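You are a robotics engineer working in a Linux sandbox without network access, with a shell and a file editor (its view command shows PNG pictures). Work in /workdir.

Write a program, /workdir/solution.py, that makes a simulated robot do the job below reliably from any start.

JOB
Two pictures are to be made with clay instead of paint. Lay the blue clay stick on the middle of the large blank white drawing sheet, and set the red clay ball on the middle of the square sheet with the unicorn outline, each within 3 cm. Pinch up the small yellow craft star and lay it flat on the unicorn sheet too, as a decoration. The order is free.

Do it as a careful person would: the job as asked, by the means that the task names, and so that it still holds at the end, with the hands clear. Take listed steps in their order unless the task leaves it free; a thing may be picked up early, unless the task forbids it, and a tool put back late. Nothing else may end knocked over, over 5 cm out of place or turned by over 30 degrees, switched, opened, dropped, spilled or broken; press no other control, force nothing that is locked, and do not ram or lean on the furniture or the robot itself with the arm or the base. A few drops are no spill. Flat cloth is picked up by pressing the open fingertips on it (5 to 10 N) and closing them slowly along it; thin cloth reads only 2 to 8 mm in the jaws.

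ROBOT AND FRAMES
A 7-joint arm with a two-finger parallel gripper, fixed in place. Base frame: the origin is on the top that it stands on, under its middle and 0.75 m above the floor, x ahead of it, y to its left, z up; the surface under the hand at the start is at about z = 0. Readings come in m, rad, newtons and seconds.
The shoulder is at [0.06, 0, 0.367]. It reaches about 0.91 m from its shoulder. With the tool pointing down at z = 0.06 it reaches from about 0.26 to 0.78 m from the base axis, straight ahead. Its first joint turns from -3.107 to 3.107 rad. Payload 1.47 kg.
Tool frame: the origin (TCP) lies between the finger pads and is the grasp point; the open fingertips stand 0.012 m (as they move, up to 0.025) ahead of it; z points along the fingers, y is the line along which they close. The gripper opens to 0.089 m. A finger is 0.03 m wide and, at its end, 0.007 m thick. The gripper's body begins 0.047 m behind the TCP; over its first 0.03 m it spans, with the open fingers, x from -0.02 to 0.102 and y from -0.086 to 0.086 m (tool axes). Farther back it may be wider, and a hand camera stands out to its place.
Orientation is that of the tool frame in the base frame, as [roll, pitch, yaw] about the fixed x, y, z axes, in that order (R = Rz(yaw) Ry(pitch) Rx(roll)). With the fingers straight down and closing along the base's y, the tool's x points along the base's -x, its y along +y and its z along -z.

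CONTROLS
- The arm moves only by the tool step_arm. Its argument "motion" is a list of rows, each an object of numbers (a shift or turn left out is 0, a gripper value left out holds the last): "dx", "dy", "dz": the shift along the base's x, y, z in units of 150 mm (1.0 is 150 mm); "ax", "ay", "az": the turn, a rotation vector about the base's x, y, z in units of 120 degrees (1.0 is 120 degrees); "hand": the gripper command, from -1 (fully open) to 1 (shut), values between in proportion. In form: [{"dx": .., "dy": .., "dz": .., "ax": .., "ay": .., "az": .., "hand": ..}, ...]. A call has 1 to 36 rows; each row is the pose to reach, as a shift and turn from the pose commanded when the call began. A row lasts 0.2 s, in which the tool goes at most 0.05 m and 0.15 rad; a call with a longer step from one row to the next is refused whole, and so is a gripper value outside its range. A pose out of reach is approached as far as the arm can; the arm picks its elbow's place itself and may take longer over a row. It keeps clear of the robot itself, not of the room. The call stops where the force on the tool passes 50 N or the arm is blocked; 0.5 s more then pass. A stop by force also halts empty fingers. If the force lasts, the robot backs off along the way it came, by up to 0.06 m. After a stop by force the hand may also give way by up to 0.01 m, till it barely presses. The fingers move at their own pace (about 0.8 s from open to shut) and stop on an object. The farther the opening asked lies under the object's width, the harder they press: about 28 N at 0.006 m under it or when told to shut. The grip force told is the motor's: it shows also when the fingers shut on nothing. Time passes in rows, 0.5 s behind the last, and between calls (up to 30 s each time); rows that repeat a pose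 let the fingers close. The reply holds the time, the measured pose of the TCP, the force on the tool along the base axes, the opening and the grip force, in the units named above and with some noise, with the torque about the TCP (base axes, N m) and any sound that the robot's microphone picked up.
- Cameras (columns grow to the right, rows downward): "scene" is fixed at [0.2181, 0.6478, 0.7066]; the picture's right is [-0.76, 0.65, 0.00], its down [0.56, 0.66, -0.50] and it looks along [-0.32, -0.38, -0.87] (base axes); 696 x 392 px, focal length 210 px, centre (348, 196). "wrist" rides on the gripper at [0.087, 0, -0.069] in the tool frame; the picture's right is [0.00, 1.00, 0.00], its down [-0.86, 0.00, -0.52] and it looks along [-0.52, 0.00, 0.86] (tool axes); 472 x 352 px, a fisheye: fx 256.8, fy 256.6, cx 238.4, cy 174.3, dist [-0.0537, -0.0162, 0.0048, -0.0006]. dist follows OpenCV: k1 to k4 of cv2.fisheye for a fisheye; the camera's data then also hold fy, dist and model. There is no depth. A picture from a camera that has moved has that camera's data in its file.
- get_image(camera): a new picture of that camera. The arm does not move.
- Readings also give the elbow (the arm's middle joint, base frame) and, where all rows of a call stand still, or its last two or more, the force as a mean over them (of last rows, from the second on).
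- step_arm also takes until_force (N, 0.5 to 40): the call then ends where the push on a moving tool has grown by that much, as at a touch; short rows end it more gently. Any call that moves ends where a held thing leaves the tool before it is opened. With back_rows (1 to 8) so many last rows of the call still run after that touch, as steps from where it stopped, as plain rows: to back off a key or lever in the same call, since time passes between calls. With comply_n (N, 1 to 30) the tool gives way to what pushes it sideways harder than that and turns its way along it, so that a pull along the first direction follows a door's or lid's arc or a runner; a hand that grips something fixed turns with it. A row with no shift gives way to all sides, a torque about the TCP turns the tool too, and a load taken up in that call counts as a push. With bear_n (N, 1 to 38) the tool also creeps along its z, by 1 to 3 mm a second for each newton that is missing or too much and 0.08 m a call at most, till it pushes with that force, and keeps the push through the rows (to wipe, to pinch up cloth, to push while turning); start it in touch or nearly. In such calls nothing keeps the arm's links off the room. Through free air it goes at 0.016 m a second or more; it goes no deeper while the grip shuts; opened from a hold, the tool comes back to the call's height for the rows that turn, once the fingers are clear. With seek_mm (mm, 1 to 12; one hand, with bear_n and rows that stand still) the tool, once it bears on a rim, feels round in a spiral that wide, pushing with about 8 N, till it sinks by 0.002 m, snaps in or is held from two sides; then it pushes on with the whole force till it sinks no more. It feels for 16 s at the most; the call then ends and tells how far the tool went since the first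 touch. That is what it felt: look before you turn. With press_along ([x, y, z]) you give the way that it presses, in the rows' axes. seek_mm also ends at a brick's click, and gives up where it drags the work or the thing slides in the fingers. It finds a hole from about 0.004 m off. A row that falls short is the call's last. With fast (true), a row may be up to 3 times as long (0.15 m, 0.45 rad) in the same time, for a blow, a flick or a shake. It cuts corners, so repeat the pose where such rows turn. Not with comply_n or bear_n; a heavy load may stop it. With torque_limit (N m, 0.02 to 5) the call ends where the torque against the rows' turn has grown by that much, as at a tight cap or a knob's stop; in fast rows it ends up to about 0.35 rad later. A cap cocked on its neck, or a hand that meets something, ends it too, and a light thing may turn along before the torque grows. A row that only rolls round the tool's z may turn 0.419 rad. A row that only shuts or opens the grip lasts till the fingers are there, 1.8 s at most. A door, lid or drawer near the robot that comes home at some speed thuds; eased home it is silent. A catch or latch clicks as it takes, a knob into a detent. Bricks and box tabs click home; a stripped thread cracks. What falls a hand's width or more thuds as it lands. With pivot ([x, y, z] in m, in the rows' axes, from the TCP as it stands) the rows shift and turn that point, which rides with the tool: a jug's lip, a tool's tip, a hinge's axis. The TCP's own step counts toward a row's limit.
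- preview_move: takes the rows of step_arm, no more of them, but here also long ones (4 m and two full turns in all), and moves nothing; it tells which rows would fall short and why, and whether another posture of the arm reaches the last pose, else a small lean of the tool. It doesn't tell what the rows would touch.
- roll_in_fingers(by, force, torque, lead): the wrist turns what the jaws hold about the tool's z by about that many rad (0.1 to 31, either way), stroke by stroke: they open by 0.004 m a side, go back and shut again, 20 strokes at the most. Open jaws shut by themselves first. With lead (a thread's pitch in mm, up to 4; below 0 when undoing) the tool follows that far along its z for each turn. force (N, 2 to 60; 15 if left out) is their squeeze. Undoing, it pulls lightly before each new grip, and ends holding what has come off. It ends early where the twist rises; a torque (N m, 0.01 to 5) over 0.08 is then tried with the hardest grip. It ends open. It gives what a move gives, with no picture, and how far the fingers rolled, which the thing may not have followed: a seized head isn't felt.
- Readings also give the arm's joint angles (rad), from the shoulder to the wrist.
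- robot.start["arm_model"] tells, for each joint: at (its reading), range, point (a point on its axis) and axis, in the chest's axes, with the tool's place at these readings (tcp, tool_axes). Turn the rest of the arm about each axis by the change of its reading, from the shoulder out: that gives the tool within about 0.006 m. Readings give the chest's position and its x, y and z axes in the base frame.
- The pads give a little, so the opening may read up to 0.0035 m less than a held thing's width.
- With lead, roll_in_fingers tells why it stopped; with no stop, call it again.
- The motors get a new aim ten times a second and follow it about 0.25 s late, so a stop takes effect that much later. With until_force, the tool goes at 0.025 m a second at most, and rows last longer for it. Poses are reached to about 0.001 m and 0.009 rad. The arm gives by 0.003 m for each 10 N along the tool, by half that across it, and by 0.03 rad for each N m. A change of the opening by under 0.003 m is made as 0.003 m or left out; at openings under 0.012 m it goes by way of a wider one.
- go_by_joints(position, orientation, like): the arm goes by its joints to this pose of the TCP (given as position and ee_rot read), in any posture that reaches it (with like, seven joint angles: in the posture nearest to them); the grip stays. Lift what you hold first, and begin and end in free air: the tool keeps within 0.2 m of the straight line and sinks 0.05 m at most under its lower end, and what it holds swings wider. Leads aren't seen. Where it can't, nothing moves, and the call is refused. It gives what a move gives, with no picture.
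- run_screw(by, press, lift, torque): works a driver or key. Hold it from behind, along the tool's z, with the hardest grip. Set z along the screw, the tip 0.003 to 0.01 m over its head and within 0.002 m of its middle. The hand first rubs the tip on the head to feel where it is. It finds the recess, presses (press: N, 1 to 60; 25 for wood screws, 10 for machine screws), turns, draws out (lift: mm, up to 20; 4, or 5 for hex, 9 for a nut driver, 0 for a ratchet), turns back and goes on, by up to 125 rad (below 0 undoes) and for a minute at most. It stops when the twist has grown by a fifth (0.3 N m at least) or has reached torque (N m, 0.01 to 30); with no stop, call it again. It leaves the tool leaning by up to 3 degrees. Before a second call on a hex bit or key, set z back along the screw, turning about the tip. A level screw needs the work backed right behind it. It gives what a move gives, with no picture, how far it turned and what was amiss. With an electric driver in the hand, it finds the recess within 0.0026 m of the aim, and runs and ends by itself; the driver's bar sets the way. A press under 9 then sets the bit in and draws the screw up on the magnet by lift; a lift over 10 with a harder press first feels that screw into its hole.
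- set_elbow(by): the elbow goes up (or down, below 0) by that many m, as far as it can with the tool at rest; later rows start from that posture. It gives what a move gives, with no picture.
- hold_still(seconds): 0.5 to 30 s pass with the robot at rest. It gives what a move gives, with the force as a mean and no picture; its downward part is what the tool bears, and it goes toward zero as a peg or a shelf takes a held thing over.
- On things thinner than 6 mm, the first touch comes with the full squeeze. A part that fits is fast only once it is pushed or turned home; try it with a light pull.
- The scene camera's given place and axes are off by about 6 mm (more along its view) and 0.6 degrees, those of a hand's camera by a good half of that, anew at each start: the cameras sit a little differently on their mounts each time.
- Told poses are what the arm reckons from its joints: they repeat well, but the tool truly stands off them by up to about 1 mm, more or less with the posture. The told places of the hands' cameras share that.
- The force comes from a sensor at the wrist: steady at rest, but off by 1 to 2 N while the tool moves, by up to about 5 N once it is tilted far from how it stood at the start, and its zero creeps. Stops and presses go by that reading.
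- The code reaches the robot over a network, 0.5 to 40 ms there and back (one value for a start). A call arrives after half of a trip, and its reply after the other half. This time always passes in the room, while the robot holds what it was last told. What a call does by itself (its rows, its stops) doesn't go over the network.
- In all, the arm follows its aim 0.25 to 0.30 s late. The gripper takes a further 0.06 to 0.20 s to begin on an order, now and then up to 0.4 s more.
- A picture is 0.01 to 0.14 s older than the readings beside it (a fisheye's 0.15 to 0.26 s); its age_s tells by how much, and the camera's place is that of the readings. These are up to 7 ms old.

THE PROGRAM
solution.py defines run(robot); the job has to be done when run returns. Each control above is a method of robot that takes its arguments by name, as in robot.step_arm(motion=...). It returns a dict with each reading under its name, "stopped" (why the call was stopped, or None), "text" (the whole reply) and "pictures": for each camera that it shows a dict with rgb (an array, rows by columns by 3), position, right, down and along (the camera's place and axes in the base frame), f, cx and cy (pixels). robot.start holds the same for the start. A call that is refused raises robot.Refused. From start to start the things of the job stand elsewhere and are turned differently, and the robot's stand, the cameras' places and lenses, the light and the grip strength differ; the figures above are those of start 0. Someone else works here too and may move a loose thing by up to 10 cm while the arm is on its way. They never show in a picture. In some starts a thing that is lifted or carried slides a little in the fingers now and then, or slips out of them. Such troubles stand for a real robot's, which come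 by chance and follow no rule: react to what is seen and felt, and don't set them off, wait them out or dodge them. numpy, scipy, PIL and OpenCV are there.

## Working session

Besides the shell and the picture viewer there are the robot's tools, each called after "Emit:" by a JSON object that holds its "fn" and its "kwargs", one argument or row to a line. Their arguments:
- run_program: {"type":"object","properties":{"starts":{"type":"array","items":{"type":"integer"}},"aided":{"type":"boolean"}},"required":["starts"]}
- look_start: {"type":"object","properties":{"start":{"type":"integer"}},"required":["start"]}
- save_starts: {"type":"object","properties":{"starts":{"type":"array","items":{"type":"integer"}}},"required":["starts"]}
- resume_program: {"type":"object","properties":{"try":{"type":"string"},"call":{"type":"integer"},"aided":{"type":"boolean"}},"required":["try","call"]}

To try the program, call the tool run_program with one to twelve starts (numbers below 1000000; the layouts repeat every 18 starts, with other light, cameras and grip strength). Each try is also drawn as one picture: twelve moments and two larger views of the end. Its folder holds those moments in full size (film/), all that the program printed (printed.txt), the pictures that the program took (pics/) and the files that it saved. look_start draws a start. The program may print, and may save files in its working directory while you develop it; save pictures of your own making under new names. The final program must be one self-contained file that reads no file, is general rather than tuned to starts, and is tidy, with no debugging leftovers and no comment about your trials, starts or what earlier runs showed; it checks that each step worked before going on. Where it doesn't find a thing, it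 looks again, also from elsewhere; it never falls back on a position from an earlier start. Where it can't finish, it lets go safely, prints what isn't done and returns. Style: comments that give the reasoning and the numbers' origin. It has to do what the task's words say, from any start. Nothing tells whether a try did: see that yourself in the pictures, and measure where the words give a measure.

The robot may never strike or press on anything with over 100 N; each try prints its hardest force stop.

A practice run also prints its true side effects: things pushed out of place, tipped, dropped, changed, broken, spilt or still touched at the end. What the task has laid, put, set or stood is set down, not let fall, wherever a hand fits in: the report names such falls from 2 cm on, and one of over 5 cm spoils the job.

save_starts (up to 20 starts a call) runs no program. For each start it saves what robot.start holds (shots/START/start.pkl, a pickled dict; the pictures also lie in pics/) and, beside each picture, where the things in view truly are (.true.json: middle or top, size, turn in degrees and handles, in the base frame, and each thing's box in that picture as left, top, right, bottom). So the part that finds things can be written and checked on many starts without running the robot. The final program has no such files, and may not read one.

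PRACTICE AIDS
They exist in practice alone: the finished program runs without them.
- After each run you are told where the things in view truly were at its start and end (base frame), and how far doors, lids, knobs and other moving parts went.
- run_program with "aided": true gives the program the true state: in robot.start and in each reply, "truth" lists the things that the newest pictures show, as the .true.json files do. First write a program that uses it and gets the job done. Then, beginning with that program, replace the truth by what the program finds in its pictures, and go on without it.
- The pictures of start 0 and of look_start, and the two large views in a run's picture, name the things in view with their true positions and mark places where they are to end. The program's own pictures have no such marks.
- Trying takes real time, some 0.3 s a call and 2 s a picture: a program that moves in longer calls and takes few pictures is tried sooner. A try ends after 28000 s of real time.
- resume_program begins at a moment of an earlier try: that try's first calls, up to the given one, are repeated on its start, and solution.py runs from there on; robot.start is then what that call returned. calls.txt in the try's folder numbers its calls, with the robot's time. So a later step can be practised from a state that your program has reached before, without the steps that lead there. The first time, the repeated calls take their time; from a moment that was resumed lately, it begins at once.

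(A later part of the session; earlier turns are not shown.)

Emit:
{"fn": "run_program", "kwargs": {
  "starts": [0,1,4]
}}

```text
start 0: the program ran to its end; ended at 150 s after 99 calls; force stops 0; side effects: none; picture: runs/009_start0/film.png
truly, at the start (base frame, m): clay stick middle [0.283, 0.467, 0.005]; drawing sheet middle [0.099, 0.58, 0.0], its own corners [[0.147, 0.405, 0.0], [0.281, 0.567, 0.0], [0.052, 0.756, 0.0], [-0.082, 0.594, 0.0]], 100% lying open; clay ball middle [0.509, 0.241, 0.008]; unicorn outline sheet middle [0.368, 0.311, 0.0], its own corners [[0.219, 0.303, 0.001], [0.375, 0.163, 0.0], [0.516, 0.319, 0.0], [0.36, 0.459, 0.0]], 100% lying open; craft star middle [0.555, 0.061, 0.003], turned 157.0 degrees; pencil tin lid middle [0.503, -0.148, 0.017], turned to -0.0 degrees (shut 0.0, open 115.0); pencil tin middle [0.506, -0.145, 0.008], turned -45.0 degrees; eraser middle [0.658, -0.021, 0.006], turned -45.0 degrees; small rolling pin middle [0.404, -0.218, 0.015], turned -42.0 degrees; rubber stamp middle [0.665, -0.269, 0.039], turned -35.0 degrees; rainbow outline sheet middle [0.795, -0.138, 0.0], its own corners [[0.647, -0.133, 0.0], [0.79, -0.286, 0.0], [0.944, -0.143, 0.0], [0.801, 0.011, 0.0]], 100% lying open; clay ball middle [0.291, -0.204, 0.012]; craft star middle [0.576, -0.339, 0.007], turned 29.0 degrees; clay ball middle [0.266, -0.225, 0.013]; craft star middle [0.606, -0.355, 0.007], turned -8.0 degrees; craft star middle [0.551, -0.364, 0.007], turned 66.0 degrees
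truly, at the end (base frame, m): clay stick middle [0.096, 0.583, 0.005]; drawing sheet middle [0.099, 0.579, 0.0], its own corners [[0.147, 0.404, 0.0], [0.28, 0.566, 0.0], [0.05, 0.755, 0.0], [-0.083, 0.592, 0.0]], 100% lying open; clay ball middle [0.366, 0.311, 0.008]; unicorn outline sheet middle [0.368, 0.312, 0.0], its own corners [[0.22, 0.304, 0.001], [0.376, 0.164, 0.0], [0.517, 0.32, 0.0], [0.36, 0.46, 0.0]], 100% lying open; craft star middle [0.401, 0.28, 0.003], turned -174.0 degrees; pale paper sheet middle [0.141, 0.233, 0.0], its own corners [[0.105, 0.055, 0.001], [0.297, 0.14, 0.001], [0.176, 0.411, 0.0], [-0.016, 0.326, 0.0]], 100% lying open; paper sheet middle [0.146, 0.202, 0.0], its own corners [[0.114, 0.023, 0.0], [0.304, 0.112, 0.0], [0.179, 0.381, 0.0], [-0.012, 0.292, 0.0]], 100% lying open; paper sheet middle [0.076, 0.146, 0.001], its own corners [[-0.052, 0.017, 0.0], [0.155, -0.018, 0.0], [0.205, 0.274, 0.001], [-0.002, 0.31, 0.001]], 100% lying open; paper sheet middle [0.044, 0.216, 0.001], its own corners [[0.058, 0.034, 0.0], [0.22, 0.168, 0.001], [0.03, 0.395, 0.008], [-0.131, 0.263, 0.001]], 100% lying open
truly, parts that move: pencil tin lid turns from 0 (shut) to 115 (open) degrees: -0 at the start, -0 to -0 on the way, -0 at the end; sharpener switch slides from 0 (shut) to 12 (open) mm: 0 at the start, 0 to 0 on the way, 0 at the end
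DEBUG sheet drawing sheet 2 [0.096 0.584] [0.96 0.24 0.58 0.67] 2.36 0.97 False
DEBUG down blue clay stick [0.2823 0.4679 0.0248] [array([-0.0002, -0.0004])]
DEBUG grip 0.0205 0.0195 0.0196 1.3
DEBUG carry True None 0.0196 1.4 [0.801, 0.679, 0.312, 2.018, -0.405, 0.506, 0.538]
DEBUG carry True None 0.0196 1.2 [1.164, 0.86, 0.393, 1.695, -0.476, 0.688, 0.562]
DEBUG set [0.0959 0.5843 0.0267] [0.1, 0.0, 0.4] 1.1 stopped in row 11: the force on the tool changed by as much as was asked; the commanded pose now lies on the row's line, as far along as the tool got
DEBUG sheet unicorn sheet 2 [0.366 0.314] [0.76 0.97 1.   0.99] 3.13 1.18 True
DEBUG down yellow craft star [0.5572 0.0607 0.0247] [array([0.0004, 0.0007])]
DEBUG star 0.0244 15.6 [0.2, 0.8, 2.8]
DEBUG carry True None 0.0244 16.1 [0.021, 0.609, 0.093, 2.103, -0.126, 0.431, -0.023]
DEBUG carry True None 0.0244 15.0 [0.459, 0.508, 0.19, 2.321, -0.284, 0.328, 0.166]
DEBUG set [0.4032 0.281  0.0264] [-0.3, 0.1, 1.4] 15.5 stopped in row 11: the force on the tool changed by as much as was asked; the commanded pose now lies on the row's line, as far along as the tool got
DEBUG down red clay ball [0.5092 0.2426 0.0248] [array([0.0014, 0.0004])]
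DEBUG grip 0.0185 0.0185 0.0184 0.8
DEBUG grip 0.0185 0.0175 0.0176 1.7
DEBUG carry True None 0.0176 2.0 [0.344, 0.635, 0.141, 2.058, -0.188, 0.459, 0.175]
DEBUG carry True None 0.0176 1.6 [0.576, 0.499, 0.185, 2.339, -0.286, 0.319, 0.297]
DEBUG set [0.3668 0.3141 0.0265] [-0.4, 0.0, 1.0] 1.6 stopped in row 11: the force on the tool changed by as much as was asked; the commanded pose now lies on the row's line, as far along as the tool got
DEBUG sheet drawing sheet 2 [0.098 0.582] [0.92 0.27 0.52 0.62] 2.25 0.97 False
DEBUG sheet unicorn sheet 2 [0.368 0.316] [0.77 0.98 1.   1.  ] 3.15 1.26 True
Done: the blue clay stick is on the drawing sheet.
Done: the yellow craft star is on the unicorn sheet.
Done: the red clay ball is on the unicorn sheet.

start 1: the program ran to its end; ended at 157 s after 105 calls; force stops 0; side effects: none; picture: runs/009_start1/film.png
truly, at the start (base frame, m): clay stick middle [0.283, 0.467, 0.005]; drawing sheet middle [0.099, 0.58, 0.0], its own corners [[0.147, 0.405, 0.0], [0.281, 0.567, 0.0], [0.051, 0.756, 0.0], [-0.082, 0.594, 0.0]], 100% lying open; clay ball middle [0.509, 0.241, 0.008]; unicorn outline sheet middle [0.368, 0.311, 0.0], its own corners [[0.219, 0.303, 0.001], [0.375, 0.163, 0.0], [0.516, 0.319, 0.0], [0.36, 0.46, 0.0]], 100% lying open; craft star middle [0.55, 0.006, 0.003], turned 131.0 degrees; pencil tin lid middle [0.503, -0.148, 0.017], turned to -0.0 degrees (shut 0.0, open 115.0); pencil tin middle [0.506, -0.145, 0.008], turned -45.0 degrees; small rolling pin middle [0.404, -0.218, 0.015], turned -42.0 degrees; eraser middle [0.658, -0.021, 0.006], turned -45.0 degrees; clay ball middle [0.291, -0.203, 0.012]; clay ball middle [0.267, -0.225, 0.013]; rubber stamp middle [0.665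, -0.268, 0.039], turned -35.0 degrees; clay ball middle [0.247, -0.252, 0.013]; modelling board middle [0.318, -0.297, 0.003], turned -43.0 degrees; sharpener switch middle [0.465, -0.422, 0.102], slid to 0.0 (shut 0.0, open 0.012); craft star middle [0.576, -0.339, 0.007], turned 29.0 degrees
truly, at the end (base frame, m): clay stick middle [0.098, 0.582, 0.005]; drawing sheet middle [0.099, 0.58, 0.0], its own corners [[0.147, 0.405, 0.0], [0.28, 0.567, 0.0], [0.051, 0.756, 0.0], [-0.083, 0.594, 0.0]], 100% lying open; clay ball middle [0.367, 0.309, 0.008]; unicorn outline sheet middle [0.367, 0.311, 0.0], its own corners [[0.219, 0.302, 0.001], [0.376, 0.163, 0.0], [0.516, 0.32, 0.0], [0.359, 0.459, 0.0]], 100% lying open; craft star middle [0.405, 0.277, 0.003], turned 171.0 degrees; pale paper sheet middle [0.141, 0.233, 0.0], its own corners [[0.105, 0.055, 0.001], [0.297, 0.14, 0.001], [0.176, 0.411, 0.0], [-0.016, 0.326, 0.0]], 100% lying open; paper sheet middle [0.146, 0.202, 0.0], its own corners [[0.114, 0.023, 0.0], [0.304, 0.112, 0.0], [0.179, 0.381, 0.0], [-0.012, 0.292, 0.0]], 100% lying open; paper sheet middle [0.076, 0.146, 0.001], its own corners [[-0.052, 0.017, 0.0], [0.155, -0.018, 0.0], [0.205, 0.274, 0.001], [-0.002, 0.31, 0.001]], 100% lying open; paper sheet middle [0.044, 0.216, 0.001], its own corners [[0.058, 0.034, 0.0], [0.22, 0.168, 0.001], [0.03, 0.395, 0.008], [-0.131, 0.263, 0.001]], 100% lying open
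truly, parts that move: pencil tin lid turns from 0 (shut) to 115 (open) degrees: -0 at the start, -0 to -0 on the way, -0 at the end; sharpener switch slides from 0 (shut) to 12 (open) mm: 0 at the start, 0 to 0 on the way, 0 at the end
DEBUG sheet drawing sheet 2 [0.098 0.582] [0.64 0.33 0.48 0.91] 2.32 0.89 False
DEBUG down blue clay stick [0.2826 0.4672 0.0245] [array([0.0009, 0.0002])]
DEBUG grip 0.0206 0.0191 0.0196 1.7
DEBUG carry True None 0.0196 1.4 [0.775, 0.686, 0.337, 2.012, -0.435, 0.511, 0.562]
DEBUG carry True None 0.0196 1.9 [1.138, 0.862, 0.415, 1.702, -0.503, 0.688, 0.581]
DEBUG set [0.098  0.5819 0.0262] [0.3, 0.0, 0.7] 1.3 stopped in row 11: the force on the tool changed by as much as was asked; the commanded pose now lies on the row's line, as far along as the tool got
DEBUG sheet unicorn sheet 2 [0.368 0.312] [0.79 0.75 0.65 0.98] 2.84 0.96 True
DEBUG down yellow craft star [ 0.6278 -0.0405  0.0245] [array([0.0012, 0.0009])]
DEBUG star 0.0244 16.1 [-0.2, 0.3, 3.4]
DEBUG carry True None 0.0244 16.8 [-0.211, 0.77, 0.148, 1.798, -0.187, 0.585, -0.374]
DEBUG carry True None 0.0244 16.6 [0.353, 0.524, 0.278, 2.309, -0.415, 0.351, -0.103]
DEBUG set [0.4053 0.2786 0.0261] [-0.2, -0.4, 0.2] 16.6 stopped in row 11: the force on the tool changed by as much as was asked; the commanded pose now lies on the row's line, as far along as the tool got
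DEBUG down red clay ball [0.5104 0.2422 0.0245] [array([0.0005, 0.    ])]
DEBUG grip 0.0185 0.0175 0.0179 2.2
DEBUG carry True None 0.0179 1.5 [0.305, 0.644, 0.178, 2.046, -0.236, 0.473, 0.211]
DEBUG carry True None 0.0179 2.0 [0.531, 0.506, 0.218, 2.334, -0.335, 0.326, 0.337]
DEBUG set [0.3684 0.3122 0.0263] [0.6, 0.5, 0.7] 1.6 stopped in row 11: the force on the tool changed by as much as was asked; the commanded pose now lies on the row's line, as far along as the tool got
DEBUG sheet drawing sheet 2 [0.098 0.582] [0.61 0.28 0.52 0.88] 2.23 0.85 False
DEBUG sheet unicorn sheet 2 [0.368 0.312] [0.79 0.87 0.99 0.95] 3.07 1.09 True
Done: the blue clay stick is on the drawing sheet.
Done: the yellow craft star is on the unicorn sheet.
Done: the red clay ball is on the unicorn sheet.

start 4: the program ran to its end; ended at 154 s after 101 calls; force stops 0; side effects: none; picture: runs/009_start4/film.png
truly, at the start (base frame, m): clay stick middle [0.283, 0.467, 0.005]; drawing sheet middle [0.099, 0.58, 0.0], its own corners [[0.147, 0.405, 0.0], [0.281, 0.567, 0.0], [0.051, 0.756, 0.0], [-0.082, 0.594, 0.0]], 100% lying open; clay ball middle [0.509, 0.241, 0.008]; unicorn outline sheet middle [0.368, 0.311, 0.0], its own corners [[0.219, 0.303, 0.001], [0.375, 0.163, 0.0], [0.516, 0.319, 0.0], [0.36, 0.46, 0.0]], 100% lying open; craft star middle [0.345, 0.002, 0.003], turned 18.0 degrees; pencil tin lid middle [0.503, -0.148, 0.017], turned to -0.0 degrees (shut 0.0, open 115.0); pencil tin middle [0.506, -0.145, 0.008], turned -45.0 degrees; small rolling pin middle [0.404, -0.218, 0.015], turned -42.0 degrees; eraser middle [0.658, -0.021, 0.006], turned -45.0 degrees; clay ball middle [0.291, -0.203, 0.012]; rubber stamp middle [0.665, -0.268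, 0.039], turned -35.0 degrees; sharpener switch middle [0.465, -0.422, 0.102], slid to 0.0 (shut 0.0, open 0.012); craft star middle [0.576, -0.339, 0.007], turned 29.0 degrees; clay ball middle [0.267, -0.225, 0.013]; modelling board middle [0.318, -0.297, 0.003], turned -43.0 degrees; craft star middle [0.552, -0.363, 0.007], turned 66.0 degrees
truly, at the end (base frame, m): clay stick middle [0.098, 0.582, 0.005]; drawing sheet middle [0.099, 0.581, 0.0], its own corners [[0.147, 0.405, 0.0], [0.281, 0.567, 0.0], [0.052, 0.756, 0.0], [-0.082, 0.594, 0.0]], 100% lying open; clay ball middle [0.368, 0.31, 0.008]; unicorn outline sheet middle [0.368, 0.312, 0.0], its own corners [[0.22, 0.304, 0.001], [0.376, 0.164, 0.0], [0.516, 0.32, 0.0], [0.36, 0.46, 0.0]], 100% lying open; craft star middle [0.37, 0.262, 0.003], turned 53.0 degrees; pale paper sheet middle [0.141, 0.233, 0.0], its own corners [[0.105, 0.055, 0.001], [0.297, 0.14, 0.001], [0.176, 0.411, 0.0], [-0.016, 0.326, 0.0]], 100% lying open; paper sheet middle [0.146, 0.202, 0.0], its own corners [[0.114, 0.023, 0.0], [0.304, 0.112, 0.0], [0.179, 0.381, 0.0], [-0.012, 0.292, 0.0]], 100% lying open; paper sheet middle [0.076, 0.146, 0.001], its own corners [[-0.052, 0.017, 0.0], [0.155, -0.018, 0.0], [0.205, 0.274, 0.001], [-0.002, 0.31, 0.001]], 100% lying open; paper sheet middle [0.044, 0.216, 0.001], its own corners [[0.058, 0.034, 0.0], [0.22, 0.168, 0.001], [0.03, 0.395, 0.008], [-0.131, 0.263, 0.001]], 100% lying open
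truly, parts that move: pencil tin lid turns from 0 (shut) to 115 (open) degrees: -0 at the start, -0 to -0 on the way, -0 at the end; sharpener switch slides from 0 (shut) to 12 (open) mm: 0 at the start, 0 to 0 on the way, 0 at the end
DEBUG sheet drawing sheet 2 [0.098 0.582] [0.96 0.3  0.52 0.88] 2.48 1.05 False
DEBUG down blue clay stick [0.2821 0.4671 0.0245] [array([ 0.0002, -0.0002])]
DEBUG grip 0.0205 0.0195 0.0196 1.1
DEBUG grip 0.0205 0.019 0.0196 1.5
DEBUG carry True None 0.0196 1.5 [0.738, 0.698, 0.377, 2.005, -0.489, 0.531, 0.595]
DEBUG carry True None 0.0196 1.7 [1.105, 0.873, 0.454, 1.703, -0.552, 0.698, 0.599]
DEBUG set [0.0982 0.5825 0.0264] [0.1, 0.1, 0.5] 0.8 stopped in row 11: the force on the tool changed by as much as was asked; the commanded pose now lies on the row's line, as far along as the tool got
DEBUG sheet unicorn sheet 2 [0.368 0.312] [0.79 0.97 1.   0.99] 3.15 1.26 True
DEBUG down yellow craft star [0.3462 0.0038 0.0246] [array([0.001 , 0.0008])]
DEBUG star 0.0244 18.4 [-0.4, 0.7, 3.5]
DEBUG carry True None 0.0244 18.8 [-0.028, 0.244, 0.014, 2.864, -0.103, 0.033, -0.223]
DEBUG carry True None 0.0244 18.0 [0.525, 0.44, 0.14, 2.452, -0.237, 0.26, -0.04]
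DEBUG set [0.3708 0.2627 0.0262] [-0.2, 0.5, 0.7] 18.8 stopped in row 11: the force on the tool changed by as much as was asked; the commanded pose now lies on the row's line, as far along as the tool got
DEBUG down red clay ball [0.51   0.2421 0.0246] [array([-0.0001, -0.    ])]
DEBUG grip 0.0188 0.0178 0.018 1.4
DEBUG carry True None 0.018 1.7 [0.405, 0.632, 0.084, 2.061, -0.112, 0.449, 0.129]
DEBUG carry True None 0.018 1.6 [0.635, 0.494, 0.131, 2.34, -0.206, 0.314, 0.244]
DEBUG set [0.3682 0.3121 0.0265] [0.0, 0.0, 0.9] 1.7 stopped in row 11: the force on the tool changed by as much as was asked; the commanded pose now lies on the row's line, as far along as the tool got
DEBUG sheet drawing sheet 2 [0.098 0.582] [0.91 0.28 0.55 0.92] 2.43 1.07 False
DEBUG sheet unicorn sheet 2 [0.368 0.312] [0.77 0.94 0.99 0.99] 3.12 1.17 True
Done: the blue clay stick is on the drawing sheet.
Done: the yellow craft star is on the unicorn sheet.
Done: the red clay ball is on the unicorn sheet.
```

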